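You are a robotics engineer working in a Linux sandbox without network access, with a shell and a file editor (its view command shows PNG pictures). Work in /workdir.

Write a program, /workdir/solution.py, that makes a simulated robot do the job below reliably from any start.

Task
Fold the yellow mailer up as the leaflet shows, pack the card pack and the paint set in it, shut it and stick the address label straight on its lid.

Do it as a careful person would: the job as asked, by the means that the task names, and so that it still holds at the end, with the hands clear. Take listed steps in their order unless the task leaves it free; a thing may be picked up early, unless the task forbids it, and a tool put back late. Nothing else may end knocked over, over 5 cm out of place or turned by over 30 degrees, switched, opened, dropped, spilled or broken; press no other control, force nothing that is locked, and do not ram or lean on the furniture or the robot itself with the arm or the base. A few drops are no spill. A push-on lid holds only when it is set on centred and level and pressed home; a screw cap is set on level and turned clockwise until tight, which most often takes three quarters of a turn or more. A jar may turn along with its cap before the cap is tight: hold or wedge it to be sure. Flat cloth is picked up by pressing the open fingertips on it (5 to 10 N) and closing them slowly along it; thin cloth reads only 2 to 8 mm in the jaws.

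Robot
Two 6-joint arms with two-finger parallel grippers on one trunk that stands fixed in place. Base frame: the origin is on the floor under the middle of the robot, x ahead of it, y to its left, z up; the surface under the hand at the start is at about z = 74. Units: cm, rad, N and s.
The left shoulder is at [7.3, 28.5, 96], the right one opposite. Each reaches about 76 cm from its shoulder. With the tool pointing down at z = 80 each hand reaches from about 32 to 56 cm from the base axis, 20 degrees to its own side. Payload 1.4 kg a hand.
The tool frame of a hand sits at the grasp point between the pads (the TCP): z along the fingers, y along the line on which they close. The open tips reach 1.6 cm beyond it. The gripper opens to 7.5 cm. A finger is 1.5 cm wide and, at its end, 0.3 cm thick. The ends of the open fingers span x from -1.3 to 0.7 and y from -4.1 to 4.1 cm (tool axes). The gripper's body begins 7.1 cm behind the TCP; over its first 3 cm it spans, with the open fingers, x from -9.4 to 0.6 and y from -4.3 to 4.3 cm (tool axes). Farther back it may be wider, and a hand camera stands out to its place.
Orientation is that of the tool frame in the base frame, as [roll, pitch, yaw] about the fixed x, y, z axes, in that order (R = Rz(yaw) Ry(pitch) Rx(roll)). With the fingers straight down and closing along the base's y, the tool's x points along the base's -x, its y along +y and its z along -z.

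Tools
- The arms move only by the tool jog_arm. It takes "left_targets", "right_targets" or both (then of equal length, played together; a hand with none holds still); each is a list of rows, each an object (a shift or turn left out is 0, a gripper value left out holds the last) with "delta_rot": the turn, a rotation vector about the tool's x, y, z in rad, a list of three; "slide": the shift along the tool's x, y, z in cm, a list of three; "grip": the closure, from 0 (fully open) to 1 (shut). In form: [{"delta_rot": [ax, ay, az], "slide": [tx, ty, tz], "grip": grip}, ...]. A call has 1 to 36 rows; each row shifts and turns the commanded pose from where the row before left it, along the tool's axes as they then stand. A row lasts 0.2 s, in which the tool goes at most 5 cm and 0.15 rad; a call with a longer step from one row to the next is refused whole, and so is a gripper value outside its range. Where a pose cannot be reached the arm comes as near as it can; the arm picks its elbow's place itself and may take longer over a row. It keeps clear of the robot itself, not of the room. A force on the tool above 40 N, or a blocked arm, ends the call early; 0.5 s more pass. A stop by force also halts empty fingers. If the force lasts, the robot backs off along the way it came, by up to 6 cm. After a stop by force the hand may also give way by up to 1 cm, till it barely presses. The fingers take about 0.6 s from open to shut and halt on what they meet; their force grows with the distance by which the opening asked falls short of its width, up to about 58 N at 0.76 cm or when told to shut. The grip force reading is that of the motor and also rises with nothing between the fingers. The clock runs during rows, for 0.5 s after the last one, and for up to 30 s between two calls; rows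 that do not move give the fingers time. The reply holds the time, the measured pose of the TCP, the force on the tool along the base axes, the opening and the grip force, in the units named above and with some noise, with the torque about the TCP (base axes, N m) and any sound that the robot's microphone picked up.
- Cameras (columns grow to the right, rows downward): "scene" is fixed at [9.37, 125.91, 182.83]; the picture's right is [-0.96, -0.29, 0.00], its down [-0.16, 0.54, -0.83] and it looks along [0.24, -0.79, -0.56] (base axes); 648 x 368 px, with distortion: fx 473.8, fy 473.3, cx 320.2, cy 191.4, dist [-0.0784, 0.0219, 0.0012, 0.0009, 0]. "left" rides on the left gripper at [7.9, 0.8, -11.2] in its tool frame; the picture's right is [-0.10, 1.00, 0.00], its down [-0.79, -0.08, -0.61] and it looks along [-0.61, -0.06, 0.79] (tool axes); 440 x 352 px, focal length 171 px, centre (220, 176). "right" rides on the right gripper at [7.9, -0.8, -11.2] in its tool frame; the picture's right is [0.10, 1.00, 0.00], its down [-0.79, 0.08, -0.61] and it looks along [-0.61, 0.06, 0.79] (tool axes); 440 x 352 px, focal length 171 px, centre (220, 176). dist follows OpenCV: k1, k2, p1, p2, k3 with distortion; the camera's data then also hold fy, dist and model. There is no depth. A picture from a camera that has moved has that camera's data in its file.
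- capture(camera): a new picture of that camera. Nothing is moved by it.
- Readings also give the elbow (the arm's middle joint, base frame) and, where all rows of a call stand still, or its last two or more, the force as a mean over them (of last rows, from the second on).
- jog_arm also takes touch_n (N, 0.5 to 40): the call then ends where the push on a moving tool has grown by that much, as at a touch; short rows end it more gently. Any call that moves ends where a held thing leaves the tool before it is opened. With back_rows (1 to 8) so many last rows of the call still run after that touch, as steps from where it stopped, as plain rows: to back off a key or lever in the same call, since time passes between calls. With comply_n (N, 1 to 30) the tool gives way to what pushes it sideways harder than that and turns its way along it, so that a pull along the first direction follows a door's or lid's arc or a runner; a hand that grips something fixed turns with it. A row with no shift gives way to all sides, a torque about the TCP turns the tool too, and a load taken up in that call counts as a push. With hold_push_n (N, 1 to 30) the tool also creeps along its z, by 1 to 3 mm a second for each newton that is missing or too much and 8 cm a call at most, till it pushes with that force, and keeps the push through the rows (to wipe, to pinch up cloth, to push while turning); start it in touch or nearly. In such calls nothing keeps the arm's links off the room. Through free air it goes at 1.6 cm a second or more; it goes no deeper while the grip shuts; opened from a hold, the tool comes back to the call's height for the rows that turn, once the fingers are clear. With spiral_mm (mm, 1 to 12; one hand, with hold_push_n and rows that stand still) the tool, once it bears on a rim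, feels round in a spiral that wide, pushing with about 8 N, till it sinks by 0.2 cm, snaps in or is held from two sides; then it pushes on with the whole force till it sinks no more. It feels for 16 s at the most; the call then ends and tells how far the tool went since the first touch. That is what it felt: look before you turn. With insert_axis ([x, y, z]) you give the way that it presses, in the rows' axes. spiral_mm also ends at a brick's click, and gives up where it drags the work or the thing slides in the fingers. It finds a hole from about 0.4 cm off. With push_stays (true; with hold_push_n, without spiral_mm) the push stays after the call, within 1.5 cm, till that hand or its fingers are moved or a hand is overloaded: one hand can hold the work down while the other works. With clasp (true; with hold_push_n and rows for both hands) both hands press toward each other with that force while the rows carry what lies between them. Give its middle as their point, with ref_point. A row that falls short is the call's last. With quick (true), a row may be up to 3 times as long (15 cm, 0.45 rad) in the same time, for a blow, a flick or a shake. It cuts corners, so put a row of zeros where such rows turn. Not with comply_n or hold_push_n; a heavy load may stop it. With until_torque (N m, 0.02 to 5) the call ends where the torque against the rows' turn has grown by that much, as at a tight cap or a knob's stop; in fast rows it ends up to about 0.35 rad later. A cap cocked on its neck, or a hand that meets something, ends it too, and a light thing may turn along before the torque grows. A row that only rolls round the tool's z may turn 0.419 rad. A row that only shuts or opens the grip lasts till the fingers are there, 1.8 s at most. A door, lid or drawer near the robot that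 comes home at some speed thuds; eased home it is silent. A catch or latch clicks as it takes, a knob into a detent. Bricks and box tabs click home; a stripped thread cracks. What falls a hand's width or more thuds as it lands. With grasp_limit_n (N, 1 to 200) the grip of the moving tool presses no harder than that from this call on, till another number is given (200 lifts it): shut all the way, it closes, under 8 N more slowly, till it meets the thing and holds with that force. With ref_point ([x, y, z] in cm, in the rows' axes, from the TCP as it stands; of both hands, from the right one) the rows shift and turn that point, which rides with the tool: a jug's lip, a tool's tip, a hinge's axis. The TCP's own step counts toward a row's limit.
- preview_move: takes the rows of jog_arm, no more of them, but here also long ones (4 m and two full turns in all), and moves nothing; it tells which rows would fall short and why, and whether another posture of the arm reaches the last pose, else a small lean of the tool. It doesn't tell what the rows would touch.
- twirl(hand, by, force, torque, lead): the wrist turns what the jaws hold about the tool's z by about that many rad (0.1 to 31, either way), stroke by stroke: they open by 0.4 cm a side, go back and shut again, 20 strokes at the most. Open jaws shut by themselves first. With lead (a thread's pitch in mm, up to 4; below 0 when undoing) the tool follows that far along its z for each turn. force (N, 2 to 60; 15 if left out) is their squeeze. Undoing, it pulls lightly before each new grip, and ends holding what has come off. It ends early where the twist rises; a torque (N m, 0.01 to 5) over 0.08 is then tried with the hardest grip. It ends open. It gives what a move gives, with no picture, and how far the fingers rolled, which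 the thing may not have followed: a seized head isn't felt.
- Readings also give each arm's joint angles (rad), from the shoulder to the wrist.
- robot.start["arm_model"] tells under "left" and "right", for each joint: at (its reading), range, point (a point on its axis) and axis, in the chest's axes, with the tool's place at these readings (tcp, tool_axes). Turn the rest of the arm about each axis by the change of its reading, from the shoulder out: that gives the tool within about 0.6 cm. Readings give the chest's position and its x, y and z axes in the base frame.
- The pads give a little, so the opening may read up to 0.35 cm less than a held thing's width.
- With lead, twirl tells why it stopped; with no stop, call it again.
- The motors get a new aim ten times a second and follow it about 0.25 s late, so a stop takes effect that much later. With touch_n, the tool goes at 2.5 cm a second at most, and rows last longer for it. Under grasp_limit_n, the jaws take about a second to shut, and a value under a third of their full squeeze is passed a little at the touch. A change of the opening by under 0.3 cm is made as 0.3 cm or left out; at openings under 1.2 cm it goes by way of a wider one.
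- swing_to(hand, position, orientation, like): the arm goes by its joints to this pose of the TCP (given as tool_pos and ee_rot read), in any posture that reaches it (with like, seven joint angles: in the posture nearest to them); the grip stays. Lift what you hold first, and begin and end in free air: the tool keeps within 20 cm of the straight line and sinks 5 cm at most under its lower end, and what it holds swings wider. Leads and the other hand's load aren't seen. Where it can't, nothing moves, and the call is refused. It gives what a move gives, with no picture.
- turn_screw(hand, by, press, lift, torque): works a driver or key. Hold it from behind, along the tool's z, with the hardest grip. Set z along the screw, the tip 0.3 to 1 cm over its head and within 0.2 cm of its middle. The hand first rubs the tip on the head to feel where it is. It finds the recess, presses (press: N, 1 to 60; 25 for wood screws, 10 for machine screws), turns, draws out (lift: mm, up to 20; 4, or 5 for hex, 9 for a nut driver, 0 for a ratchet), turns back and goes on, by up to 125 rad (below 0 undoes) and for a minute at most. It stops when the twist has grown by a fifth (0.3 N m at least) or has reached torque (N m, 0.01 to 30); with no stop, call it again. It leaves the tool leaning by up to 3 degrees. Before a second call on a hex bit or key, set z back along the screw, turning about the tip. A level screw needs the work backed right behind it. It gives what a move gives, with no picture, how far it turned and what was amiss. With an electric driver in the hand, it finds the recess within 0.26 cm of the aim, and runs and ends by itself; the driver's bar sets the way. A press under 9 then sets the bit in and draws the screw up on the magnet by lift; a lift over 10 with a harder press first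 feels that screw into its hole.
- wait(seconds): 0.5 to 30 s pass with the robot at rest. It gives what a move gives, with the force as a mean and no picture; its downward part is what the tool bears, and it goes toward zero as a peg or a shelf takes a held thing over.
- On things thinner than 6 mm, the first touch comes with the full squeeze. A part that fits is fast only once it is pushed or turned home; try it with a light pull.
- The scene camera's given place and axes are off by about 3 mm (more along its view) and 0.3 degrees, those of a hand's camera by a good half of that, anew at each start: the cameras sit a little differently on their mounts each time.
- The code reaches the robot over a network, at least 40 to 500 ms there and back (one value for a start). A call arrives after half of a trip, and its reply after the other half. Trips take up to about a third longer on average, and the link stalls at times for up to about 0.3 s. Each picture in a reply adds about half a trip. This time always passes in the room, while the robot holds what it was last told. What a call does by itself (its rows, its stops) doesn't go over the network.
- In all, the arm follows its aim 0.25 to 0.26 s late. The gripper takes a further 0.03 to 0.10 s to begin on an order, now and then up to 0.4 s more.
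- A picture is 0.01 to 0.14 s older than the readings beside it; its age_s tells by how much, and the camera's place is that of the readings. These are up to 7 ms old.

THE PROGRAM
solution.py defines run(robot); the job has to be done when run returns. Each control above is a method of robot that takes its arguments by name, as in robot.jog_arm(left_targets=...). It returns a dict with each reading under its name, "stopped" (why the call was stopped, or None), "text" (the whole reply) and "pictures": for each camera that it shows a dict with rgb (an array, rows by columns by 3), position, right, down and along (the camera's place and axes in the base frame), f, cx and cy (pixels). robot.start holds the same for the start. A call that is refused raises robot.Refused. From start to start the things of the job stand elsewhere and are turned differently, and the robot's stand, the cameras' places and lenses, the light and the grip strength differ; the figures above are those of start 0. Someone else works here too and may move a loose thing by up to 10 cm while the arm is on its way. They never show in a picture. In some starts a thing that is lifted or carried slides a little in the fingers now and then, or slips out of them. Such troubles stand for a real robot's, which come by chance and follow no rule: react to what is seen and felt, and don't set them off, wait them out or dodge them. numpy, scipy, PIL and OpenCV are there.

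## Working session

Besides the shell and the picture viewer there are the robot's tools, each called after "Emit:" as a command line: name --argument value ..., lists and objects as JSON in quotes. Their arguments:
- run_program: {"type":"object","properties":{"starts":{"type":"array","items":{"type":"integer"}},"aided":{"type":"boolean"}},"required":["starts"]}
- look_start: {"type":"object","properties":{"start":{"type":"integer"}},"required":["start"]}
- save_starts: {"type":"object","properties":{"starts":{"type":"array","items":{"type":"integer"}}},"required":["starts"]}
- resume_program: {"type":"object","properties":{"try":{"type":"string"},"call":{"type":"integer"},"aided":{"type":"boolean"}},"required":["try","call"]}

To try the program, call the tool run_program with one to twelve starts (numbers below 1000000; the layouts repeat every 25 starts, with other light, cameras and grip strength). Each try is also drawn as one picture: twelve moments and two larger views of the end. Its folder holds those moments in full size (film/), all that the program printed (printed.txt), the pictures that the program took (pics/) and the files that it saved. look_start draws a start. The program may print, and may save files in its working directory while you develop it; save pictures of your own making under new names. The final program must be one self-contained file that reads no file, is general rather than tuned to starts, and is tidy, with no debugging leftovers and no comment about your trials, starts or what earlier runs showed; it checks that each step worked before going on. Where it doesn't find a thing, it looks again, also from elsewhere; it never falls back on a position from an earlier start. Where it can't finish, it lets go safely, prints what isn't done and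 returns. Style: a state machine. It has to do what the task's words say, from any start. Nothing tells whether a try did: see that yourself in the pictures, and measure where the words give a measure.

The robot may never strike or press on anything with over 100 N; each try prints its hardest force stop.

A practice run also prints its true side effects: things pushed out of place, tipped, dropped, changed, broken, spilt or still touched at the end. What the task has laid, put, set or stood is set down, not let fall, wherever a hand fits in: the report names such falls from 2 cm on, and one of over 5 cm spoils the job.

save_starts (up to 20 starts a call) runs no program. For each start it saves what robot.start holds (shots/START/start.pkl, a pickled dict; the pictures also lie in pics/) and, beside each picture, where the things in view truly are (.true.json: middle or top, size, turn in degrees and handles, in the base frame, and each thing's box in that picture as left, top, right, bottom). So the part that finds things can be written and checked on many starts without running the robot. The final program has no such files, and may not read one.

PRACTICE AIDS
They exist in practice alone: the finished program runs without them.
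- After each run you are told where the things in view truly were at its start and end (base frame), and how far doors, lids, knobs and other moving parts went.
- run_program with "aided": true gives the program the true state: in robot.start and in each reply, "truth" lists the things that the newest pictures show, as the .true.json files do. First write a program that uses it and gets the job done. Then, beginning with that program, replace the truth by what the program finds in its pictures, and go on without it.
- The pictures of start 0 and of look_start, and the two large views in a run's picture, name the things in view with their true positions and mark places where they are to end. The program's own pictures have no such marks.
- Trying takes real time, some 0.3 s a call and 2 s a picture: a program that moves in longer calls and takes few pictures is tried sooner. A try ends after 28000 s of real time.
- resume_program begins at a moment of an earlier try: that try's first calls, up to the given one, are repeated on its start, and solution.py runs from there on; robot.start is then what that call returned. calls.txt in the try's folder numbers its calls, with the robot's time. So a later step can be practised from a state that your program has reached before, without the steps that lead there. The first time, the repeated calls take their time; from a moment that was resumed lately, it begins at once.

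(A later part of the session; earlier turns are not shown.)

```bash
cd /workdir; cat src/d_fold.py
```

```text
# ---------------------------------------------------------------- working flaps

# A way to do something: the hand, its (pose, opening, mailer) at key moments, its settings, its cost.
Way = namedtuple('Way', 'hand keys settings cost')
WIDTH = {name: ((outline - crease[:2]) @ away[:2]).max() for name, (_, crease, away, outline) in PANELS.items()}
INSET, ROOT, GAPE, FLIPPED = 1.0, 1.5, 4.6, 21
ALONG = {'front': (-4.5, 4.5, -7, 7), 'back ear': (0, 1, -1), 'inner': (0, 2, -2)}    # where to take hold of a flap
SIDE_PARTS = ('outer', 'rim', 'inner', 'front ear', 'back ear')
HEEL = vec(0.6, 0, -7.2)
LENGTH = {name: np.ptp(outline @ away[1::-1]) for name, (_, _, away, outline) in PANELS.items()}
YIELD = 0.0135    # N m that bend one centimetre of a crease for good


def span(begin, end, step):
    return np.linspace(begin, end, int(abs(end - begin) / step) + 2)


def unfold(mailer, story):
    """The states that a list of changes (flap angles, or 'place') leads through."""
    for change in story:
        mailer = mailer.but(change)
        yield mailer


def between(a, b, t):
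    return Mailer(blend(a.place, b.place, t), {name: a.angles[name] * (1 - t) + b.angles[name] * t for name in NAMES})


def milestones(mailer, story):
    """The states of a story from its start on, with one more between every two."""
    states = [mailer, *unfold(mailer, story)]
    return states + [between(a, b, 0.5) for a, b in zip(states, states[1:])]


def outward(flap):
    """The direction off a flap's outer face, but level where that would lead down."""
    return unit(np.maximum(-flap[:3, 2], (-1, -1, 0)))


def grasp(name, stance, depth):
    """Tool pose in a flap's frame with so much of the flap between the fingers."""
    along, slant, facing = stance
    R = turn(X, -90) @ turn(Y, slant) @ aim(-Z, facing * X)
    return tip_at(R, (along, max(WIDTH[name] - depth, ROOT) + 0.6 * abs(sind(slant)), 0))


class Folder(Looker):
    """The ways of getting hold of a flap and bending it."""

    rests = None

    def choose(self, ways, touching, what, partner=None):
        """The way with the most room for its cost; room beyond 2 cm counts for little.

        The other arm is taken to be parked, unless it is busy or its way is given as `partner`."""
        def score(room, cost):
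            return np.minimum(np.minimum(room, 1.6 + 0.2 * room), 2.8) - cost

        best, best_score = None, -np.inf
        for hand in dict.fromkeys(way.hand for way in ways):
            mine = [way for way in ways if way.hand is hand]
            other = self.other(hand)
            balls = other.balls(None if other.busy else other.parking) if partner is None else partner
            poses = np.array([[key[0] for key in way.keys] for way in mine])
            costs, rooms = np.array([way.cost for way in mine]), hand.room(poses).min(1)
            order = np.argsort(-score(rooms, costs), kind='stable')
            for i in range(0, len(order), 12):
                some = [k for k in order[i:i + 12] if rooms[k] > 0 and score(rooms[k], costs[k]) > best_score]
                if not some:
                    continue
                keys = [key for k in some for key in mine[k].keys]
                gaps = self.clearance(hand, poses[some].reshape(-1, 4, 4), np.array([key[1] for key in keys]),
                                      np.array([key[2].frames for key in keys]), touching, balls)
                for k, room in zip(some, np.minimum(rooms[some], gaps.reshape(len(some), -1).min(1))):
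                    if room > 0 and score(room, costs[k]) > best_score:
                        best, best_score = mine[k], score(room, costs[k])
        if best is None:
            raise NoRoom('no room to ' + what)
        return best._replace(cost=2.8 - best_score)

    def arrive(self, way):
        """Bring a hand to the first pose of a way and look at the mailer from there."""
        other = self.other(way.hand)
        if not other.busy:
            self.park(other)
        self.travel(way.hand, *way.keys[0][:2])
        before = self.mailer.place
        self.look()
        shift, angle = distance(before, self.mailer.place)
        self.expect(shift < 2 and angle < 0.12, 'the mailer has moved')

    # -- raising a flap from the table

    def astride(self, name, stance, inset, lean, opening):
        """Jaws astride a crease, one fingertip on the card `inset` inside it, leaning inward about that tip."""
        along, slant, facing = stance
        frame = self.mailer.flap(name, 0)
        R = frame[:3, :3] @ turn(X, lean) @ turn(Y, slant) @ aim(-Z, facing * X)
        return tip_at(R, apply(frame, (along, -inset, CARD / 2 + 0.4 * abs(sind(slant)))), facing * opening / 2)

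    def pinning(self, name, stance, inset, lean, opening, force=16):
        return pressing(self.astride(name, stance, inset, lean, opening), opening, -force * Z, stance[2] * opening / 2)

    def plan_flip(self, name):
        ways = []
        for lean in (48, 42, 36, 30):
            raised = self.mailer.but({name: lean})
            for stance in product(ALONG[kind(name)], (0, 12, -12, 25, -25), (1, -1)):
                at = partial(self.astride, name, stance, INSET, opening=OPEN)
                keys = [(shifted(at(0), 5 * Z), OPEN, self.mailer), (at(0), OPEN, self.mailer), (at(lean), OPEN, raised)]
                ways += [Way(hand, keys, (stance, lean), abs(stance[1]) / 40 + (48 - lean) / 12) for hand in self.hands.values()]
        return self.choose(ways, ['table', name], 'flip a flap')

    def flip(self, name, way):
        """Pin the card with one finger, catch the flap's edge with the other and tip the hand over."""
        hand, (stance, lean) = way.hand, way.settings
        rest = self.mailer.angles[name]
        inset = INSET if rest > 8 else min(INSET, (OPEN - WIDTH[name]) / 2 + 0.1)
        at = partial(self.pinning, name, stance, inset)
        reach = WIDTH[name] * cosd(rest) + inset
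        asked = reach - 2.4
        self.move(hand, Target(shifted(at(-3, OPEN).pose, 0.7 * Z), OPEN))
        self.settle(hand)
        self.move(hand, at(-3, OPEN, force=0), at(-3, OPEN), speed=0.7)
        self.play({hand: [at(-3, reach)._replace(opening=asked)]}, grasp_limit_n=13)
        self.clench(hand)
        caught = hand.opening
        self.play({hand: [at(a, max(caught - a / 35, asked))._replace(opening=asked) for a in span(0, lean, 3.5)]})
        hand.target = hand.target._replace(opening=hand.opening)
        self.move(hand, at(lean - 12, OPEN, force=4), Target(shifted(at(5, OPEN).pose, 5 * Z)), spin=0.14)
        self.mailer = self.mailer.but({name: max(rest + 8, FLIPPED)})

    def clench(self, hand):
        """Wait until closing jaws stand still."""
        for _ in range(4):
            before = hand.opening
            self.wait(0.5)
            if abs(hand.opening - before) < 0.06:
                return

    # -- pinching a flap that stands off the table

    def around(self, name, stance, depth, angle):
        """Half-open jaws, set for a flap at `angle`, round its edge as it stands.

        Gives the pose clear of the edge, the pose with the outer finger on it, and how deep it is in the jaws."""
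        flap = self.mailer.flap(name, angle)
        edge = apply(self.mailer.flap(name), (0, WIDTH[name], -CARD / 2))
        depth = min(depth, (edge[2] - TABLE - 0.35 - 0.6 * abs(sind(stance[1]))) / max(flap[2, 1], 0.1))
        M = shifted(flap @ grasp(name, stance, depth), edge - apply(flap, (0, WIDTH[name], -GAPE / 2)))
        gap = GAPE / 2 - min((angle - self.mailer.angles[name]) / 30, 1.1)
        return shifted(M, gap * outward(flap)), M, depth

    def plan_pinch(self, name, hands, alongs, stories, depth=2.4, slants=(0, 12, -12, 25, -25)):
        """A stance in which to pinch a flap, and then to lead it through one of the stories."""
        ways = []
        for bend in (0,) if name in self.locked else (0, 18, 35, 47, 57):
            angle = self.mailer.angles[name] + bend
            plots = [milestones(self.mailer.but({name: angle}), story) for story in stories]
            for stance in product(alongs, slants, (1, -1)):
                M, _, deep = self.around(name, stance, depth, angle)
                hold = grasp(name, stance, deep)
                for rank, states in enumerate(plots):
                    keys = [(back_off(M, deep + 3.5), GAPE, self.mailer), (M, GAPE, self.mailer)]
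                    keys += [(state.flap(name) @ hold, CARD, state) for state in states]
                    cost = abs(stance[1]) / 60 + (bend / 50) ** 2 + 0.4 * rank
                    ways += [Way(hand, keys, (stance, depth, angle, stories[rank]), cost) for hand in hands]
        return self.choose(ways, ['table', name], 'pinch a flap')

    def pinch(self, name, way):
        hand, (stance, depth, angle, _) = way.hand, way.settings
        self.arrive(way)
        clear, M, depth = self.around(name, stance, depth, angle)
        self.move(hand, back_off(clear, depth + 2), clear)
        self.settle(hand, 0.2)
        flap, bend = self.mailer.flap(name, angle), max(angle - self.mailer.angles[name], 0)
        near = depth * np.tan(np.radians(bend)) + 0.6
        closed = shifted(M, (near - GAPE) / 2 * flap[:3, 2])
        self.move(hand, M, Target(closed, near), speed=0.6)
        self.move(hand, Target(shifted(closed, bend / 80 * outward(flap)), 0), grasp_limit_n=12)
        self.rests = dict(self.mailer.angles)
        self.mailer = self.mailer.but({name: angle})
        self.grip(hand, name, grasp(name, stance, depth))

    # -- leading a pinched flap

    def grip(self, hand, name, hold):
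        M = self.mailer.flap(name) @ hold
        self.move(hand, Target(M, 0), speed=0.7, grasp_limit_n=45)
        self.clench(hand)
        self.expect(0.12 < hand.opening < 0.8, 'the flap is not between the fingers')
        hand.busy = name, hold

    def bending(self, mailer, name, point, press):
        """Force and moment at a point of a flap that keep its creases bent.

        With `press`, the flap also has to hold the mailer down with that force."""
        screws, moments = [], []
        while name != 'base':
            angle, frame = mailer.angles[name], mailer.flap(name)
            give = 7 + 0.42 * abs(angle)
            self.rests[name] = np.clip(self.rests[name], angle - give, angle + give)
            if name[0] != 'rim':
                screws.append(np.r_[np.cross(frame[:3, 0], point - frame[:3, 3]) / 100, frame[:3, 0]])
                moments.append(YIELD * LENGTH[name] * (angle - self.rests[name]) / give)
            name = PANELS[name][0]
        down = vec(0, 0, -press, 0, 0, 0)
        scale = vec(0.3, 0.3, 0, 0.04, 0.04, 0.04) if press else np.repeat((1, 0.04), 3)
        return down + scale * np.linalg.lstsq(np.array(screws) * scale, moments - np.array(screws) @ down, rcond=0.05)[0]

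    def lead(self, hand, story, press=0):
        """Take the pinched flap through a story."""
        name, hold = hand.busy
        targets = []
        for state in unfold(self.mailer, story):
            shift, angle = distance(self.mailer.flap(name) @ hold, state.flap(name) @ hold)
            for t in span(0, 1, 1 / (max(angle / 0.07, shift / 1.2) + 0.1))[1:]:
                now = between(self.mailer, state, t)
                M = now.flap(name) @ hold
                targets.append(Target(M, 0, self.bending(now, name, M[:3, 3], press)))
            self.mailer = state
        self.move(hand, *targets)

    def relax(self, hand, names, press=0):
        """Ease the creases back to where they will rest, as far as the arm has room."""
        (held, hold), rested = hand.busy, self.mailer.but({name: self.rests[name] for name in names})
        for share in (1, 0.75, 0.5, 0.25, 0):
            state = between(self.mailer, rested, share)
            if self.leeway(hand, (state.flap(held) @ hold)[None], CARD, state) > 0.3:
                break
        self.lead(hand, [state.angles], press)
        self.mailer = rested

    def let_go(self, hand):
        M, hand.busy = hand.target.pose, None
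        self.move(hand, Target(M, 0), Target(M, 3), Target(M, 3))
        self.withdraw(hand, M)

    # -- dragging the mailer

    def crowding(self, places, margin):
        """How badly the mailer would lack a margin from what stands round it, at each of some places."""
        allowance = {'table': 99, 'trunk': 6, 'leaflet': margin - 0.7, 'feeder': -0.2 * margin}
        room = np.min([outside(obstacle, GRID + (TABLE + 0.5) * Z) + allowance.get(name, 0)
                       for name, obstacle in self.obstacles.items()], 0)
        frames, marks = inv(self.mailer.place) @ self.mailer.frames, np.flatnonzero(ON_CREASE < 0)[::4]
        outline = np.r_[apply(frames[OWNER[marks]], MARK[marks, None])[:, 0], np.unique(apply(frames, CORNERS).reshape(-1, 3), axis=0)]
        cells = np.moveaxis(apply(places, outline)[..., :2] - GRID[0, 0, :2], -1, 0)
        lack = np.maximum(margin - map_coordinates(room, cells, order=1, mode='nearest', prefilter=False), 0) ** 2
        sides = [lack[..., outline[:, 0] * side > 0].max(-1) for side in (1, -1)]
        return sum(sides) + 3 * np.maximum(self.table_edge + 5.5 - places[..., 0, 3], 0) ** 2

    def work_places(self):
        """Places for the mailer that differ from one another, the most promising first."""
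        options = np.array(list(product(np.arange(34, 47), np.arange(-14, 15), np.arange(-120, -59, 5))), float)
        places = flat_pose(*options.T)
        costs = np.sum(((options - (39.5, 0, -90)) / (1.5, 5, 9)) ** 2, 1) + 0.4 * self.crowding(places, 3.5) + 9 * self.crowding(places, 0.5)
        for _ in range(16):
            best = costs.argmin()
            yield places[best]
            costs[np.all(np.abs(options - options[best]) < (1.5, 2.5, 7), 1)] = np.inf

    def slide_path(self, goal):
        """Places through which the mailer can slide to a goal."""
        origin, steps = vec(*goal[:2, 3], yaw_of(goal)) - (14, 24, 180), vec(2, 2, 10)
        cells = np.moveaxis(np.indices((17, 25, 37)), 0, -1)
        places = flat_pose(*np.moveaxis(origin + steps * cells, -1, 0))
        tolls = np.array([self.crowding(layer, 1.5) for layer in places])
        moves = np.linalg.norm(np.moveaxis(np.indices((3, 3, 3)) - 1, 0, -1), axis=-1)
        to_go = np.where(np.all(cells == (7, 12, 18), -1), 0, 1e6)
        for _ in range(45):
            to_go = np.minimum(to_go, grey_erosion(to_go, structure=-moves, mode='nearest') + tolls)
        here = vec(*self.mailer.place[:2, 3], origin[2] + (yaw_of(self.mailer.place) - origin[2]) % 360)
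        cell, path = np.clip(np.round((here - origin) / steps), 0, cells[-1, -1, -1]).astype(int), []
        while to_go[tuple(cell)] > 0:
            costs = np.pad(to_go, 1, constant_values=1e7)[tuple(slice(i, i + 3) for i in cell)] + moves + 1e7 * (moves == 0)
            cell = cell + np.unravel_index(costs.argmin(), moves.shape) - 1
            path.append(places[tuple(cell)])
        return path[::-2][::-1] or [goal]

    def plan_drag(self, name, path):
        """A pinch on a flap that takes the mailer along as much of a path as it can."""
        counts = sorted({int(np.ceil(len(path) * share)) for share in (1, 0.7, 0.45, 0.2)}, reverse=True)
        stories = [[{'place': M} for M in path[:n] + path[n - 1:n] * (len(path) - n)] for n in counts]
        way = self.plan_pinch(name, self.hands.values(), ALONG[kind(name)][:2], stories)
        return way._replace(cost=way.cost + 2 * np.mean([step['place'] is not M for step, M in zip(way.settings[-1], path)]))

    def imagine(self, mailer, plan, *arguments):
        """The way that a planning method would give with the mailer in another state, or None."""
        real, self.mailer = self.mailer, mailer
        try:
            return plan(*arguments)
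        except NoRoom:
            return None
        finally:
            self.mailer = real

    # -- holding the mailer down

    def plan_hold(self, hand, beside=None):
        """Jaws on a finished side wall, or else shut fingers on the base, out of the way that the other hand will go."""
        side, partner, states = -hand.side, None, [self.mailer]
        if beside:
            poses, openings, mailers = zip(*beside.keys)
            partner, states = arm_balls(side, np.array(poses), np.array(openings)), states + list(mailers[::-2])
        if ('outer', side) in self.locked:
            touching, opening, force = list(product(SIDE_PARTS, [side])), 3, 5
            holds = [(self.over_wall(side, 0.9, y, 3.7, slant), abs(slant - 48) / 40) for y in (1, -1) for slant in (48, 34, 20)]
        else:
            touching, opening, force = ['table'], 0.5, 20
            holds = [(tip_at(aim(vec(ahead, inward * side, -1), turn(Z, roll) @ -X), apply(self.mailer.place, (x * side, y, 0.4))),
                      np.hypot(ahead, inward - 0.6) + 0.1 * x)
                     for x, y, ahead, inward, roll in product((3, 5.5), (-1, 2.2), (0, 0.3, 0.6), (0.3, 0.6, 0.9), range(-90, 91, 30))]
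        ways = [Way(hand, [(shifted(M, 6 * Z), opening, self.mailer)] + [(M, opening, state) for state in states],
                    (inv(self.mailer.place) @ M, force), cost) for M, cost in holds]
        return self.choose(ways, touching, 'hold the mailer down', partner=partner)

    def steadied(self, hand, plan, *arguments):
        """A way for a hand from a planning method, with the other hand holding the mailer clear of it."""
        holder = self.other(hand)
        if holder.busy:
            with suppress(NoRoom):
                way = plan(*arguments)
                if way.cost < 2.4:
                    return way
            self.lift_off(holder)
        beside = plan(*arguments)
        try:
            way = self.plan_hold(holder, beside)
        except NoRoom:
            way = self.plan_hold(holder)
        self.arrive(way)
        M = self.mailer.place @ way.settings[0]
        self.move(holder, shifted(M, 5 * Z), shifted(M, 0.7 * Z), M, speed=1.5)
        self.hold(holder, M, way.settings[1])
        return plan(*arguments)

    def hold(self, hand, M, force):
        self.move(hand, pressing(M, 0, -force * Z), loose=True, grasp_limit_n=200)
        hand.busy = True

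    def lift_off(self, hand):
        if hand.busy:
            M, hand.busy = hand.target.pose, None
            gape = 3 if hand.opening > 0.5 else 0
            self.move(hand, Target(M, 0), Target(M, gape), Target(M, gape), shifted(M, 7 * Z))

    # -- sweeping a flap round with shut fingers

    def behind(self, mailer, name, stance, spot):
        """Shut fingers that just touch the outer face of a flap, their tips near a spot of it."""
        flap, index, (pointing, lean, roll) = mailer.flap(name), NAMES.index(name), stance
        away = outward(flap)
        R = aim(pointing - lean * away, turn(Z, roll) @ -X)
        upright = abs(flap[2, 0]) < 0.5
        radius = spot[1] - 0.06 * max(90 - mailer.angles[name], 0) * upright
        M, shifts = tip_at(R, apply(flap, (spot[0], radius, 0))), np.arange(0, 8, 0.05)
        balls = apply(M, HAND_BALLS[:FINGERS, :3]) + shifts[:, None, None] * away
        gaps = panel_gaps(mailer.frames[index], balls, index)[:, 0] - RADII[:FINGERS]
        return shifted(M, shifts[gaps.min(1) < 0].max(initial=0) * away)

    def swept(self, name, angle):
        """The mailer with a flap pushed to an angle; a wall gives a little when its ear is pushed."""
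        parent = PANELS[name][0]
        give = np.clip((angle - 90) / 60, 0, 1) * {'base': 0, 'lid': 12 + self.mailer.angles['lid']}.get(parent, 8)
        return self.mailer.but({name: angle, parent: self.mailer.angles[parent] - give})

    def plan_sweep(self, name, hand, angle, spot):
        """An ear jams on the table if its wall is pushed over, so the fingers lean to touch it low down."""
        lean = 0.35 * (kind(name) == 'front ear' and 'front' not in self.locked)
        states = [self.swept(name, a) for a in np.linspace(self.mailer.angles[name] - 14, angle, 5)]
        ways = []
        for ahead, inward, roll in product((0, 0.2, 0.4, 0.6), (0, 0.2, 0.4, 0.6), range(-90, 91, 30)):
            stance = vec(ahead, -inward * hand.side, -1), lean, roll
            keys = [(self.behind(state, name, stance, spot), 0, state) for state in states]
            stand_off = max(-apply(inv(state.flap(name)) @ M, TIP * Z)[2] for M, _, state in keys[:2])
            ways.append(Way(hand, [(shifted(keys[0][0], 5 * Z), 0, self.mailer)] + keys, (stance, spot, angle),
                            np.hypot(ahead, inward - 0.2) + (3 * max(stand_off - 0.6, 0) if lean else 0.6 * abs(sind(roll)))))
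        return self.choose(ways, [name, 'table'], 'sweep a flap round')

    def sweep(self, name, way):
        hand, (stance, spot, angle) = way.hand, way.settings
        self.arrive(way)
        begin = self.mailer.angles[name]
        rest = max(0.58 * angle, begin)

        def at(a, rest):
            state = self.swept(name, a)
            force = YIELD * LENGTH[name] * np.clip((a - rest) / (7 + 0.42 * a), 0, 1) / spot[1] * 100
            return pressing(self.behind(state, name, stance, spot), 0, force * state.flap(name)[:3, 2])

        start = at(begin - 14, begin)
        self.move(hand, shifted(start.pose, 4 * Z), start, *(at(a, begin) for a in span(begin, angle, 12)))
        self.wait(1)
        self.move(hand, *(at(a, rest) for a in span(angle, rest - 12, 18)[1:]), shifted(at(rest - 12, rest).pose, 6 * Z))
        self.mailer = self.mailer.but({name: rest})

    # -- rolling a side wall over

    def cup(self, side, outer, bent, lean, slack, slant, y):
        """Jaws round a side wall: one fingertip on the inner wall, the other `slack` cm outside the outer wall."""
        rim = np.clip((bent - 135) * 1.3, 0, 90)
        mailer = self.mailer.but({('outer', side): outer, ('rim', side): rim, ('inner', side): bent - rim})
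        R = mailer.flap(('outer', side), 0)[:3, :3] @ turn(X, -lean) @ turn(Y, slant * side) @ aim(-Z, side * X)
        touch = apply(mailer.flap(('inner', side)), (-y * side, 3.5, -CARD / 2))
        corner, across = mailer.flap(('rim', side))[:3, 3], side * R[:, 1]
        normal = -mailer.flap(('outer', side))[:3, 2]
        opening = max(across @ (touch - corner), normal @ (corner - touch) / -(normal @ across)) + CARD / 2 + slack
        opening = np.clip(opening, 0.6, OPEN)
        return tip_at(R, touch, side * opening / 2), opening, mailer

    def cup_path(self, side, stance, step):
        (slant, lean), outer = stance, self.mailer.angles['outer', side]
        bent = self.mailer.angles['rim', side] + self.mailer.angles['inner', side]
        stages = np.array([(outer, bent - 22, lean, 1.5, slant, 0.5), (outer + 10, 88, lean, 0.6, slant, 0.5),
                           (74, 96, lean, 0, slant, 0.5), (89, 100, min(lean, 42), 0, slant, 0.5),
                           (89, 130, 24, 0, max(slant, 40), 1), (89, 150, 8, 0, max(slant, 44), 1.5)])
        keys = [self.cup(side, *(a * (1 - t) + b * t)) for a, b in zip(stages, stages[1:]) for t in np.arange(0, 1, step)]
        return [(back_off(keys[0][0], 5), keys[0][1], self.mailer)] + keys + [self.cup(side, *stages[-1])]

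    def over_wall(self, side, opening, y=3.4, z=1.8, slant=48):
        """Jaws deep over a rolled wall, the outer finger on it; at the usual depth the hand's heel is on the rim."""
        R = self.mailer.flap(('outer', side), 0)[:3, :3] @ turn(Y, slant * side) @ aim(-Z, side * X)
        return tip_at(R, apply(self.mailer.place, (side * (9.45 - opening / 2), y, z)))

    def plan_roll(self, hand, side):
        ways = []
        for stance in product((20, 28, 35, 42), (50, 42, 35)):
            keys = self.cup_path(side, stance, 1)
            keys.append((self.over_wall(side, 2.5, z=3.5), 2.5, keys[-1][2]))
            ways.append(Way(hand, keys, stance, abs(stance[0] - 35) / 50 + (50 - stance[1]) / 15))
        return self.choose(ways, ['table', *product(SIDE_PARTS, [side])], 'roll a side wall')

    def follow(self, hand, keys):
        """Take the fingertips along a path against the card's spring, pushing harder where they lag."""
        self.move(hand, *(Target(*key[:2]) for key in keys[:2]), grasp_limit_n=200)
        self.settle(hand, 0.2)
        force = np.zeros(3)
        for i in range(2, len(keys), 2):
            self.move(hand, *(pressing(M, opening, force) for M, opening, _ in keys[i:i + 2]), loose=True)
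            force = np.clip(force + 2 * (apply(hand.target.pose, TIP * Z) - hand.tip()), (-3, -3, -7), (3, 3, 2))

    def roll(self, side, way):
        """Stand the outer wall up, fold the inner wall down over the ears and squeeze it till the rim gives."""
        hand = way.hand
        self.arrive(way)
        self.follow(hand, self.cup_path(side, way.settings, 0.25))
        hand.busy = True
        for _ in range(8):
            self.move(hand, *[pressing(self.over_wall(side, 1, 1.5, 3.6), 0, -5 * Z)] * 4, loose=True)
            if hand.opening < 1.05:
                return
        raise Trouble('the side wall does not close')

    def seat(self, hand, side):
        """Bend the rim with the heel of the hand, squeeze the tabs over their slots and press them in."""
        M = shifted(self.over_wall(side, 1), 0.3 * side * self.mailer.place[:3, 0])

        def heel(opening, force):
            return Target(M, opening, np.r_[-force * Z, np.cross(M[:3, :3] @ HEEL / 100, -force * Z)])

        def press(most):
            for _ in range(8):
                if -hand.target.push[2] < most - 2:
                    self.play({hand: [heel(hand.target.opening, min(8 - hand.target.push[2], most))]})

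        clicks = self.clicks
        self.move(hand, Target(hand.pose, hand.opening), Target(hand.pose, 1.7), loose=True)
        self.move(hand, Target(shifted(M, 1.4 * Z), 3.4), heel(3.4, 2), speed=0.6, loose=True)
        for most in (24, 26, 30, 30):
            self.jaws(hand, 3.4)
            press(most)
            self.wait(0.5)
            self.move(hand, heel(3.4, 1), loose=True)
            for opening in (1.02, 0, 1.6):
                self.jaws(hand, opening)
                press(most)
                self.wait(0.5)
            self.move(hand, heel(1.6, 0), loose=True)
            if self.clicks > clicks:
                return
        raise Trouble('the tabs do not click')
```

```bash
cd /workdir; cat src/g_job.py
```

```text
# ---------------------------------------------------------------- the job

RIGHT, LEFT = 1, -1
FIRST, SECOND = 1, -1
ROOMY, DRAG_EFFORT, IMPOSSIBLE = 4, 4, 1000
HANDLES = ['front', *product(('inner', 'back ear'), (RIGHT, LEFT))]


class Job(Labeller):
    """The states of the job. Each does nothing that is done already, and raises Trouble if it did not work."""

    first = RIGHT

    def angle(self, name):
        return self.mailer.angles[name]

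    def hand_at(self, side):
        """The hand next to a side of the mailer."""
        return self.hands[-side]

    def park_both(self):
        for hand in sorted(self.hands.values(), key=lambda hand: -hand.pose[2, 3]):
            self.park(hand)

    # -- getting ready

    def find_mailer(self):
        self.park_both()
        views = [self.view(self.shoot(hand)) for hand in self.hands.values()] + [self.scene_view()]
        self.mailer = search(views, Mailer(np.eye(4)), list(product((30, 40, 50), (-15, -5, 5, 15))), range(0, 360, 20))
        shapes = apply(self.mailer.frames, CORNERS)
        self.expect(silhouette(views, self.mailer) > 0.3 * sum(view.total(view.clear, shapes) for view in views) + 500,
               'the flat mailer is not to be seen')

    def calibrate(self):
        """Picture the flat mailer from high up, map the table, then go on from lower down."""
        shots = [self.shoot(hand) for hand in self.hands.values()]
        for count, height, passes in ((3, 14, (True, False)), (7, 5, (True, False))):
            for hand in self.hands.values():
                self.tour(hand, count, height, shots)
            shots += [self.shoot(hand) for hand in self.hands.values()]
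            self.expect(self.fit_arms(shots, passes) > 0.8, 'the mailer moved while it was being measured')
            self.survey()
            self.park_both()

    def place_mailer(self, phase):
        """Drag the mailer to where the states of a phase have most room, unless they have enough where it is."""
        stay = Rehearsal(self, self.mailer.place).effort(phase)
        if stay < ROOMY or 'lid' in self.locked:
            return
        efforts = [(stay - DRAG_EFFORT, self.mailer.place)]
        for place in self.work_places():
            efforts.append((Rehearsal(self, place).effort(phase), place))
            if sum(effort < IMPOSSIBLE for effort, _ in efforts) > 4:
                break
        goal = min(efforts, key=lambda pair: pair[0])[1]
        for _ in range(8):
            shift, angle = distance(self.mailer.place, goal)
            if shift < 0.9 and angle < 0.05:
                return
            self.free_hands()
            self.drag(self.slide_path(goal))
        raise Trouble('the mailer does not follow')

    def drag(self, path):
        """Pull the mailer along a path by the flap that serves best."""
        costs = {}
        for name in HANDLES:
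            flat = self.angle(name) < FLIPPED - 4
            if name in self.locked and name != 'front' or flat and not self.imagine(self.mailer, self.plan_flip, name):
                continue
            way = self.imagine(self.mailer.but({name: FLIPPED}) if flat else self.mailer, self.plan_drag, name, path)
            if way:
                costs[name] = way.cost + 0.7 * flat
                if costs[name] < 3:
                    break
        self.expect(costs, 'no flap to drag the mailer by')
        name = min(costs, key=costs.get)
        self.loosen(name)
        way = self.plan_drag(name, path)
        self.pinch(name, way)
        self.lead(way.hand, way.settings[-1], press=1)
        self.relax(way.hand, [name], 1)
        self.let_go(way.hand)
        self.look()

    # -- folding

    def loosen(self, name):
        """Get a flap's edge off the table."""
        if self.angle(name) < FLIPPED - 4:
            way = self.plan_flip(name)
            self.arrive(way)
            for _ in range(4):
                self.flip(name, way)
                self.look()
                if self.angle(name) >= FLIPPED - 4:
                    return
            raise Trouble('a flap does not come off the table')

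    def crease(self, name):
        """Bend a flap well past upright, so that it stays half up."""
        if self.angle(name) < 50:
            self.loosen(name)
            goals = (120, 110, 100) if name == 'front' else (140, 132, 124, 116)
            way = self.plan_pinch(name, self.hands.values(), ALONG[kind(name)][:2 + (name != 'front')],
                               [[{name: angle}] for angle in goals])
            self.pinch(name, way)
            self.lead(way.hand, way.settings[-1], press=5.5)
            self.relax(way.hand, [name], 3)
            self.let_go(way.hand)
            self.look()
            self.expect(self.angle(name) > 42, 'a flap has not taken its crease')

    def push_up(self, name, side, angle, spot, wanted):
        """Sweep a flap round until it stays at the wanted angle, or nearly."""
        for _ in range(2):
            if self.angle(name) < wanted and name not in self.locked:
                self.sweep(name, self.steadied(self.hand_at(side), self.plan_sweep, name, self.hand_at(side), angle, spot))
                self.look()
        self.expect(self.angle(name) > wanted - 9, 'a flap does not stay up')

    def stand_front(self):
        """Also settles which side is folded first: the one that leaves the nearer hand to hoist the back wall."""
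        if self.angle(('front ear', self.first)) < 25:
            self.first = RIGHT if apply(self.mailer.place, 9 * Y)[1] > 0 else LEFT
            self.push_up('front', self.first, 160, (-4 * self.first, 4.8), 79)

    def fold_ears(self, which):
        side = which * self.first
        if self.angle(('outer', side)) < 35:
            self.push_up(('front ear', side), side, 148, (-1.6 * side, 4), 80)
            self.push_up(('back ear', side), side, 152, (0, 4), 82)

    def raise_side(self, which):
        side = which * self.first
        hand, outer, inner = self.hand_at(side), ('outer', side), ('inner', side)
        if self.angle(outer) < 35:
            stories = [[{outer: 48, inner: angle - 48}, {outer: 96, inner: angle - 96}] for angle in (120, 108, 96)]
            way = self.steadied(hand, self.plan_pinch, inner, [hand], (0, 2, -2), stories, 2.4, side * vec(0, 12, 25, 35, 45))
            self.pinch(inner, way)
            self.lead(hand, way.settings[-1])
            self.relax(hand, [outer, inner])
            self.let_go(hand)
            self.look()
            self.expect(self.angle(outer) >= 35, 'a side wall does not stay up')

    def plan_hoist(self, side):
        """A pinch on a back ear that raises the back wall by a stage, or from half way up to the top."""
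        now = self.angle('back')
        goals = [95] if now > 37 else [angle for angle in (87, 79, 71, 62, 54) if 0.58 * angle > now + 11 and angle < now + 65]
        return self.plan_pinch(('back ear', side), [self.hand_at(side)], (side, 0), [[{'back': angle}] for angle in goals],
                               2.8, -side * vec(0, 10, 20, 30, 40, 50))

    def raise_back(self):
        """One hand holds the front wall upright; the other hoists the back wall by its ear, and keeps hold."""
        if self.locked:
            return
        side = -self.first
        hand, helper, ear = self.hand_at(side), self.hand_at(-side), ('back ear', side)
        self.lift_off(hand)
        brace = self.plan_pinch('front', [helper], [5 * side], [[{'front': 89}]], 2.4, side * vec(15, 25))
        self.pinch('front', brace)
        self.lead(helper, brace.settings[-1], press=3)
        self.lead(helper, [{}], press=10)
        for _ in range(6):
            way = self.plan_hoist(side)
            self.pinch(ear, way)
            if way.settings[-1][0]['back'] > 90:
                break
            self.lead(hand, way.settings[-1], press=3)
            self.relax(hand, ['back', ear], 2)
            self.let_go(hand)
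            self.look()
        else:
            raise Trouble('the back wall does not come up')
        self.lead(hand, [{}], press=4)
        self.relax(helper, ['front'], 2)
        self.let_go(helper)
        self.park(helper)
        self.lead(hand, way.settings[-1], press=4)
        self.lead(hand, [{'back': 97}], press=9)
        self.mailer = self.mailer.but({'back': 90})

    def roll_side(self, which):
        """Roll a side wall over its ears and click its tabs home; the other hand holds the back wall or the other side."""
        side = which * self.first
        hand, helper = self.hand_at(side), self.hand_at(-side)
        if ('outer', side) in self.locked:
            return
        if which == FIRST:
            self.lead(helper, [{'back': 88}], press=9)
        plan = self.plan_roll if which == FIRST else partial(self.steadied, hand, self.plan_roll)
        self.roll(side, plan(hand, side))
        if which == FIRST:
            self.jaws(hand, 1.5)
            self.lead(helper, [{'back': 97}], press=9)
        self.seat(hand, side)
        parts = ['front', 'back', *product(SIDE_PARTS, [side])]
        self.locked.update(parts)
        self.mailer = self.mailer.but(dict.fromkeys(parts, 90))
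        (self.let_go if which == FIRST else self.lift_off)(helper)
        M = self.over_wall(side, 0.9, 1, 3.5)
        self.move(hand, Target(M, 1.8), loose=True)
        self.hold(hand, M, 5)
        if which == SECOND:
            self.lift_off(hand)
        self.look()

    # -- packing, shutting and labelling

    def in_box(self, name, M):
        return np.all(np.abs(apply(inv(self.mailer.place) @ M, solid(SIZES[name]))[:, :2]) < (9.2, 6.4))

    def pack(self, name):
        if name in self.aboard:
            return
        self.note(name, self.seek(name, self.things.get(name)))
        if not self.in_box(name, self.things[name]):
            way = self.plan_pack(name)
            self.pick(name, way)
            self.stow(name, way.hand, way.settings[1])
            self.look()
            self.note(name, self.seek(name, self.berth(name)))
            self.expect(self.in_box(name, self.things[name]), 'the %s is not in the box' % name)
        self.aboard[name] = inv(self.mailer.place) @ self.things.pop(name)
        del self.obstacles[name]

    def fold_wing(self, side):
        self.push_up(('wing', side), side, 156, (side, 4), 86)
        self.lift_off(self.hand_at(-side))

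    def fold_tuck(self):
        if self.angle('tuck') < 45:
            self.crease_tuck(self.plan_tuck())
            self.look()
            self.expect(self.angle('tuck') > 40, 'the tuck flap has not taken its crease')

    def shut_lid(self):
        if 'lid' in self.locked:
            return
        self.shut(self.plan_shut())
        self.park_both()
        self.look()
        self.expect(self.angle('lid') > 82, 'the lid does not stay shut')
        self.locked.update(NAMES)
        self.mailer = self.seen = self.mailer.but({'lid': 90, 'tuck': 90})

    def stick_label(self):
        if 'label' in self.aboard:
            return
        self.note('label', self.seek('label', self.things.get('label')))
        if not self.on_lid(self.things['label']):
            way = self.plan_peel()
            self.peel(way)
            self.lay(way)
            self.look()
            self.note('label', self.seek('label', self.label_spot()))
            self.expect(self.on_lid(self.things['label']), 'the label is not on the lid')
        self.aboard['label'] = inv(self.mailer.place) @ self.things.pop('label')

    def on_lid(self, M):
        return distance(M, self.label_spot())[0] < 5

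    def press_label(self):
        self.rub(self.plan_rub())
        self.park_both()
        self.look()
        self.expect(self.on_lid(self.seek('label', self.mailer.place @ self.aboard['label'])), 'the label has come off')

    # -- after trouble

    def free_hands(self):
        """Put back what is carried, let go of the mailer and park."""
        for hand, (name, _, source) in list(self.carried.items()):
            if name != 'label' and hand.opening > 3:
                with suppress(Trouble):
                    self.travel(hand, shifted(source, 3.5 * Z))
                    self.set_down(hand, source)
            if hand in self.carried:
                self.hand_over(hand)
        for hand in sorted(self.hands.values(), key=lambda hand: hand.busy is not None):
            M, hand.busy = hand.pose, None
            if M[2, 3] < TABLE + 19:
                gape = Target(M, min(hand.opening + 2.5, OPEN))
                with suppress(Trouble):
                    self.move(hand, Target(M, hand.opening), gape, gape, loose=True, grasp_limit_n=200)
                    self.withdraw(hand, M)
        self.park_both()

    def recover(self):
        self.free_hands()
        if self.board is not None:
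            self.unsure = np.maximum(self.unsure, 14)
            self.look()


class Rehearsal(Job):
    """The job in thought, with the mailer in some place: every move goes as planned."""

    def __init__(self, job, place):
        vars(self).update(deepcopy({**vars(job), 'robot': None, 'views': []}))
        self.costs = [0]
        if place is not job.mailer.place:
            self.mailer = job.mailer.but({'place': place})
            for hand in self.hands.values():
                hand.busy = None

    def effort(self, phase):
        """How cramped the states of a phase are; very much so for each that cannot be reached."""
        for done, (action, *arguments) in enumerate(phase.values()):
            try:
                action(self, *arguments)
            except Trouble:
                return IMPOSSIBLE * (len(phase) - done) + DRAG_EFFORT
        return np.sum(np.maximum(np.subtract(self.costs, 1.5), 0) ** 2)

    def choose(self, *arguments, **options):
        way = super().choose(*arguments, **options)
        self.costs.append(way.cost)
        return way

    def move(self, hand, *targets, **options):
        hand.target = hand.line(targets[-1:], np.inf, np.inf)[-1]
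        hand.opening = max(hand.target.opening, CARD)

    def travel(self, hand, goal, opening=None):
        self.move(hand, Target(goal, opening))

    def notice(self, name, expected=None):
        return expected, True

    def skip(self, *arguments, **options):
        pass

    expect = play = jaws = wait = settle = look = seat = skip


# The states, phase by phase. After trouble the machine goes back to the start of the phase.
PHASES = {
    'get ready': {
        'find the mailer': (Job.find_mailer,),
        'calibrate the arms': (Job.calibrate,)},
    'crease': {
        'crease the front wall': (Job.crease, 'front'),
        'crease the right back ear': (Job.crease, ('back ear', RIGHT)),
        'crease the left back ear': (Job.crease, ('back ear', LEFT)),
        'crease the right inner wall': (Job.crease, ('inner', RIGHT)),
        'crease the left inner wall': (Job.crease, ('inner', LEFT))},
    'fold the first side': {
        'stand the front wall up': (Job.stand_front,),
        'fold the first ears in': (Job.fold_ears, FIRST),
        'raise the first side wall': (Job.raise_side, FIRST),
        'raise the back wall': (Job.raise_back,),
        'roll the first side wall over': (Job.roll_side, FIRST)},
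    'fold the second side': {
        'fold the second ears in': (Job.fold_ears, SECOND),
        'raise the second side wall': (Job.raise_side, SECOND),
        'roll the second side wall over': (Job.roll_side, SECOND)},
    'pack': {
        'pack the card pack': (Job.pack, 'card pack'),
        'pack the paint set': (Job.pack, 'paint set')},
    'finish': {
        'fold the right wing': (Job.fold_wing, RIGHT),
        'fold the left wing': (Job.fold_wing, LEFT),
        'fold the tuck flap': (Job.fold_tuck,),
        'shut the lid': (Job.shut_lid,),
        'stick the label on': (Job.stick_label,),
        'press the label down': (Job.press_label,)}}
TRIES = 5


def state_table():
    """state: (action and its arguments, next state, state after trouble)."""
    rows = []
    for title, phase in PHASES.items():
        states = {'make room to ' + title: (Job.place_mailer, phase), **phase} if rows else phase
        rows += [(state, action, next(iter(states))) for state, action in states.items()]
    return {state: (action, after[0], back) for (state, action, back), after in zip(rows, rows[1:] + [[None]])}


STATES = state_table()


def work(job, state):
    """Run the machine from a state on. Gives the state that it had to give up in, if any."""
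    failures, troubled = Counter(), False
    while state:
        (action, *arguments), onward, back = STATES[state]
        try:
            if troubled:
                job.recover()
            action(job, *arguments)
            state, troubled = onward, False
        except (Trouble, job.robot.Refused) as error:
            print('Could not %s: %s.' % (state, error))
            failures[state] += 1
            if failures[state] >= TRIES:
                return state
            state, troubled = back, True
    return None


def run(robot):
    job, order = Job(robot), list(STATES)
    stuck = work(job, order[0])
    if stuck:
        with suppress(Trouble, robot.Refused):
            job.free_hands()
        print('Not done: %s.' % ', '.join(order[order.index(stuck):]))
    else:
        print('The mailer is folded, packed, shut and labelled.')
```

```bash
cd /workdir; cat src/e_pack.py src/f_label.py
```

```text
# ---------------------------------------------------------------- packing and shutting

BERTHS = {'card pack': 3.0, 'paint set': -3.5}


class Packer(Folder):
    """Lays the goods in the box and shuts its lid."""

    def berth(self, name):
        return self.mailer.place @ pose(turn(Z, 90), (BERTHS[name], 0.3, CARD))

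    def plan_pack(self, name):
        """A grip across an item. The hand has to slant to fit in front of the upright lid.

        Near the robot it picks with less slant and the item pivots as it lands; far off it leans outward."""
        ways, width = [], SIZES[name][1]

        def across(slant, lean):
            R = turn(X, lean) @ aim(vec(sind(slant), 0, -cosd(slant)), -X)
            return tip_at(R, (0.3, 0, 0.25 + 0.7 * sind(slant) + 2.2 * abs(sind(lean))))

        for slant, lean, end in product((34, 29, 39, 20, 10, 2), (0, 6, -6, 12, -12), (0, 180)):
            grip, hold = pose(turn(Z, end)) @ across(slant, lean), across(max(slant, 29), lean)
            here, there = self.things[name] @ grip, self.berth(name) @ hold
            keys = [(shifted(back_off(here, 4), 2 * Z), OPEN), (here, OPEN), (shifted(there, 9 * Z), width), (there, width)]
            ways += [Way(hand, [key + (self.mailer,) for key in keys], (grip, hold), abs(slant - 34) / 20 + abs(lean) / 9)
                     for hand in self.hands.values()]
        return self.choose(ways, ['table', 'board', *GOODS], 'take the ' + name)

    def approach(self, name, way):
        """Bring a hand to a thing and find that thing again from there."""
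        self.arrive(way)
        M, certain = self.notice(name, self.things[name])
        self.expect(certain and distance(M, self.things[name])[0] < 2, 'the %s is not where it was' % name)
        self.note(name, M)

    def take_up(self, name, hand, grip, balls):
        """Note that a hand carries a thing; `balls` cover it in its own frame."""
        self.carried[hand] = name, grip, self.things.pop(name) @ grip
        self.obstacles.pop(name, None)
        hand.cargo = np.c_[apply(inv(grip), balls), np.full(len(balls), 2)]

    def hand_over(self, hand):
        hand.cargo = np.zeros((0, 4))
        del self.carried[hand]

    def pick(self, name, way):
        hand, (grip, _), width = way.hand, way.settings, SIZES[name][1]
        self.approach(name, way)
        M = self.things[name] @ grip
        self.move(hand, shifted(M, 2.5 * Z))
        self.settle(hand)
        self.move(hand, M, speed=0.8)
        self.jaws(hand, 0, grasp_limit_n=30)
        self.clench(hand)
        self.expect(abs(hand.opening - width) < 0.6, 'the %s is not between the fingers' % name)
        self.take_up(name, hand, grip, list(product((-3, 0, 3), (-width / 4, width / 4), [0.9])))
        self.move(hand, shifted(M, 3.5 * Z))

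    def set_down(self, hand, M):
        self.move(hand, shifted(M, 2.5 * Z), pressing(M, 0, -4 * Z), speed=1.2)
        width = hand.opening
        self.hand_over(hand)
        self.jaws(hand, width + 0.9)
        self.move(hand, Target(M, width + 0.9), back_off(M, 2.5), shifted(back_off(M, 7), 4 * Z))

    def stow(self, name, hand, hold):
        """Set the item in the jaws down in its berth; `hold` is the tool's pose in the item's frame."""
        ahead = self.mailer.place[:3, 1]
        self.travel(hand, shifted(self.berth(name) @ hold, 9 * Z - 4 * ahead))
        self.look()
        M = self.berth(name) @ hold
        above = shifted(M, 8 * Z - 0.7 * ahead)
        (self.move if distance(above, hand.pose)[0] < 5 else self.travel)(hand, above)
        self.settle(hand)
        self.set_down(hand, M)

    def plan_tuck(self):
        return self.plan_pinch('tuck', list(self.hands.values()), (0, 2.5, -2.5),
                               [[{'lid': -6, 'tuck': angle}] for angle in (94, 86, 78)], slants=(0, 15, -15))

    def crease_tuck(self, way):
        """Lead the tuck flap forward, then open the jaws and take it on with the upper fingertip."""
        hand = way.hand
        self.pinch('tuck', way)
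        self.lead(hand, way.settings[-1], press=5)
        M, flap, begin = hand.target.pose, self.mailer.flap('tuck'), self.mailer.angles['tuck']
        spot, upper = apply(inv(flap) @ M, TIP * Z) - CARD / 2 * Z, -np.sign(M[:3, 1] @ flap[:3, 2])
        hand.busy = None

        def at(angle, share, force):
            state = self.mailer.but({'tuck': angle})
            touch = apply(state.flap('tuck'), spot)
            R = turn(self.mailer.place[:3, 0], -25 * share) @ M[:3, :3]
            opening = 1 + 2.6 * share
            push = force * unit(apply(state.flap('lid'), (spot[0], 0, 0)) - touch)
            return pressing(tip_at(R, touch, upper * opening / 2), opening, push, upper * opening / 2)

        self.move(hand, *(at(begin + (125 - begin) * t, t, 7) for t in np.linspace(0, 1, 9)), loose=True)
        self.move(hand, at(95, 1, 4), at(65, 1, 0), at(50, 1, 0), back_off(at(50, 1, 0).pose, 5), loose=True)
        self.mailer = self.mailer.but({'lid': 0, 'tuck': 62})

    def corner(self, facing, lid, tuck, pitch, slack):
        """Jaws round the lid's edge: one fingertip on the tuck flap, the other `slack` cm off the lid."""
        mailer = self.mailer.but({'lid': lid, 'tuck': tuck})
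        R = mailer.place[:3, :3] @ turn(X, pitch) @ aim(-Z, facing * X)
        touch, crease = apply(mailer.flap('tuck'), (0, 3.8, -CARD / 2)), mailer.flap('tuck')[:3, 3]
        across, normal = -facing * R[:, 1], -mailer.flap('lid')[:3, 2]
        opening = max(across @ (crease - touch), normal @ (crease - touch) / (normal @ across)) + CARD / 2 + slack
        return tip_at(R, touch, facing * opening / 2), opening, mailer

    def shut_path(self, stance, step):
        (facing, pitch), lid, tuck = stance, self.mailer.angles['lid'], self.mailer.angles['tuck']
        stages = np.array([(lid, tuck - 15, pitch, 2.2), (lid + 2, max(tuck, 90), pitch, 1.8),
                           (max(lid + 2, 10), 122, pitch - 6, 1.2), (max(lid + 2, 26), 150, pitch - 10, 0.2),
                           (50, 150, 32, 0), (72, 146, 50, 0)])
        keys = [self.corner(facing, *(a * (1 - t) + b * t)) for a, b in zip(stages, stages[1:]) for t in np.arange(0, 1, step)]
        return [(back_off(keys[0][0], 3), keys[0][1], self.mailer)] + keys + [self.corner(facing, *stages[-1])]

    def plan_shut(self):
        ways = [Way(hand, self.shut_path(stance, 1), stance, stance[1] / 20)
                for hand in self.hands.values() for stance in product((1, -1), (15, 22, 29, 36))]
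        return self.choose(ways, ['lid', 'tuck', 'front'], 'shut the lid')

    def shut(self, way):
        """Bring the lid down with the tuck flap held in, let the flap spring out in the box and press the lid home."""
        hand, facing = way.hand, way.settings[0]
        self.arrive(way)
        keys = self.shut_path(way.settings, 0.25)
        self.follow(hand, keys)
        M, opening, state = keys[-1]
        spot = apply(inv(state.flap('lid')) @ M, (0, -facing * opening / 2, TIP))

        def on_lid(lid, force):
            R = self.mailer.place[:3, :3] @ aim(-Z, facing * X)
            touch = apply(self.mailer.flap('lid', lid), spot)
            return pressing(tip_at(R, touch, -facing * 3), 6, -force * Z, -facing * 3)

        self.move(hand, on_lid(72, 3), speed=0.5, spin=0.06, loose=True)
        for lid, force in ((80, 5), (90, 8), (90, 15)):
            self.move(hand, on_lid(lid, force), speed=0.7)
        self.wait(1)
        self.move(hand, on_lid(90, 0), shifted(on_lid(90, 0).pose, 8 * Z))
        self.mailer = self.mailer.but({'lid': 90, 'tuck': 90})


# ---------------------------------------------------------------- the label

STRIP = SIZES['label'][1] / 3


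def sloping(deg):
    return vec(0, cosd(deg), -sind(deg))


class Labeller(Packer):
    """Peels the label off its feeder and sticks it on the lid."""

    def label_spot(self):
        return self.mailer.place @ pose(None, (0, 0, LID_TOP))

    def on_label(self, stance, laid):
        """Tool pose in the frame of a label that is held by its near end and `laid` (0 to 1) from its far end on."""
        pitch, slant, facing = stance
        hang = pitch + 7
        bend = 1.5 * STRIP * Y - STRIP * (sloping(hang * (1 - laid) ** 2) + sloping(hang * (1 - laid ** 2)))
        R = aim(sloping(pitch), facing * X) @ turn(Y, slant)
        return tip_at(R, bend - (1.8 * cosd(pitch) + 0.5 * abs(sind(slant))) * sloping(pitch) + 0.3 * R[:, 0])

    def plan_peel(self):
        """A pinch on the label's free end, as flat as the arm can make it both at the feeder and at the box."""
        ways = []
        for hand, stance in product(self.hands.values(), product((38, 46, 54, 62), (0, 20, -20, 35, -35), (1, -1))):
            here, spot = self.things['label'] @ self.on_label(stance, 1), self.label_spot()
            keys = [(back_off(here, 5), 6.5), (here, 6.5), (shifted(here, 9 * Z), 0),
                    (shifted(spot @ self.on_label(stance, 0), 3 * Z), 0), (spot @ self.on_label(stance, 1), 2.5)]
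            ways.append(Way(hand, [key + (self.mailer,) for key in keys], stance, stance[0] / 40 + abs(stance[1]) / 40))
        return self.choose(ways, ['feeder', 'lid', 'tuck', 'front'], 'take the label')

    def peel(self, way):
        hand, stance = way.hand, way.settings
        self.approach('label', way)
        label = self.things['label']
        M = label @ self.on_label(stance, 1)
        self.move(hand, back_off(M, 2))
        self.settle(hand)
        self.move(hand, M, speed=0.7)
        self.jaws(hand, 0, grasp_limit_n=30)
        self.clench(hand)
        self.move(hand, *(label @ self.on_label(stance, t) for t in (0.8, 0.6, 0.3, 0)), speed=0.6)
        self.move(hand, shifted(hand.target.pose, 4 * Z))
        self.take_up('label', hand, self.on_label(stance, 0), [(-2, 3.4, 1), (2, 3.4, 1)])

    def lay(self, way):
        """Touch the label's far end on the lid, roll the rest down and draw the lower finger out from under it."""
        hand, stance = way.hand, way.settings
        self.travel(hand, shifted(self.label_spot() @ self.on_label(stance, 0), 3 * Z))
        self.look()
        path = [self.label_spot() @ self.on_label(stance, t) for t in np.linspace(0, 1, 5)]
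        self.move(hand, shifted(path[0], Z))
        self.settle(hand)
        self.move(hand, *path, speed=0.4)
        self.hand_over(hand)
        M = shifted(path[-1], 0.3 * Z)
        self.move(hand, Target(M, 2.2), speed=0.5, loose=True)
        self.move(hand, shifted(M, -2 * self.mailer.place[:3, 1]), shifted(M, 4 * Z - 4 * self.mailer.place[:3, 1]), speed=0.6)

    def plan_rub(self):
        ways = []
        for hand, ahead, inward, facing in product(self.hands.values(), (0, 0.2), (0, 0.2, 0.4), (1, -1)):
            R = aim(vec(0, ahead, -1), -Y) if facing > 0 else aim(vec(inward * hand.side, ahead, -1), hand.side * X)
            keys = [(self.label_spot() @ tip_at(R, (0, y, z)), 4.4, self.mailer) for y, z in ((3, 4), (3, 0), (-3, 0))]
            ways.append(Way(hand, keys, R, ahead + inward + (facing < 0)))
        return self.choose(ways, ['lid', 'tuck', 'front', 'back'], 'press the label on')

    def rub(self, way):
        """Press the label on all over with the fingertips."""
        hand = way.hand
        self.arrive(way)
        for opening, y in product((0.8, 4.4), (3.4, 1.1, -1.1, -3.4)):
            M = self.label_spot() @ tip_at(way.settings, (0, y, 0))
            self.move(hand, Target(shifted(M, 1.2 * Z), opening), M, *[pressing(M, opening, -10 * Z)] * 3, M,
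                      shifted(M, 1.2 * Z), speed=1.2)
        self.move(hand, shifted(M, 7 * Z))
```

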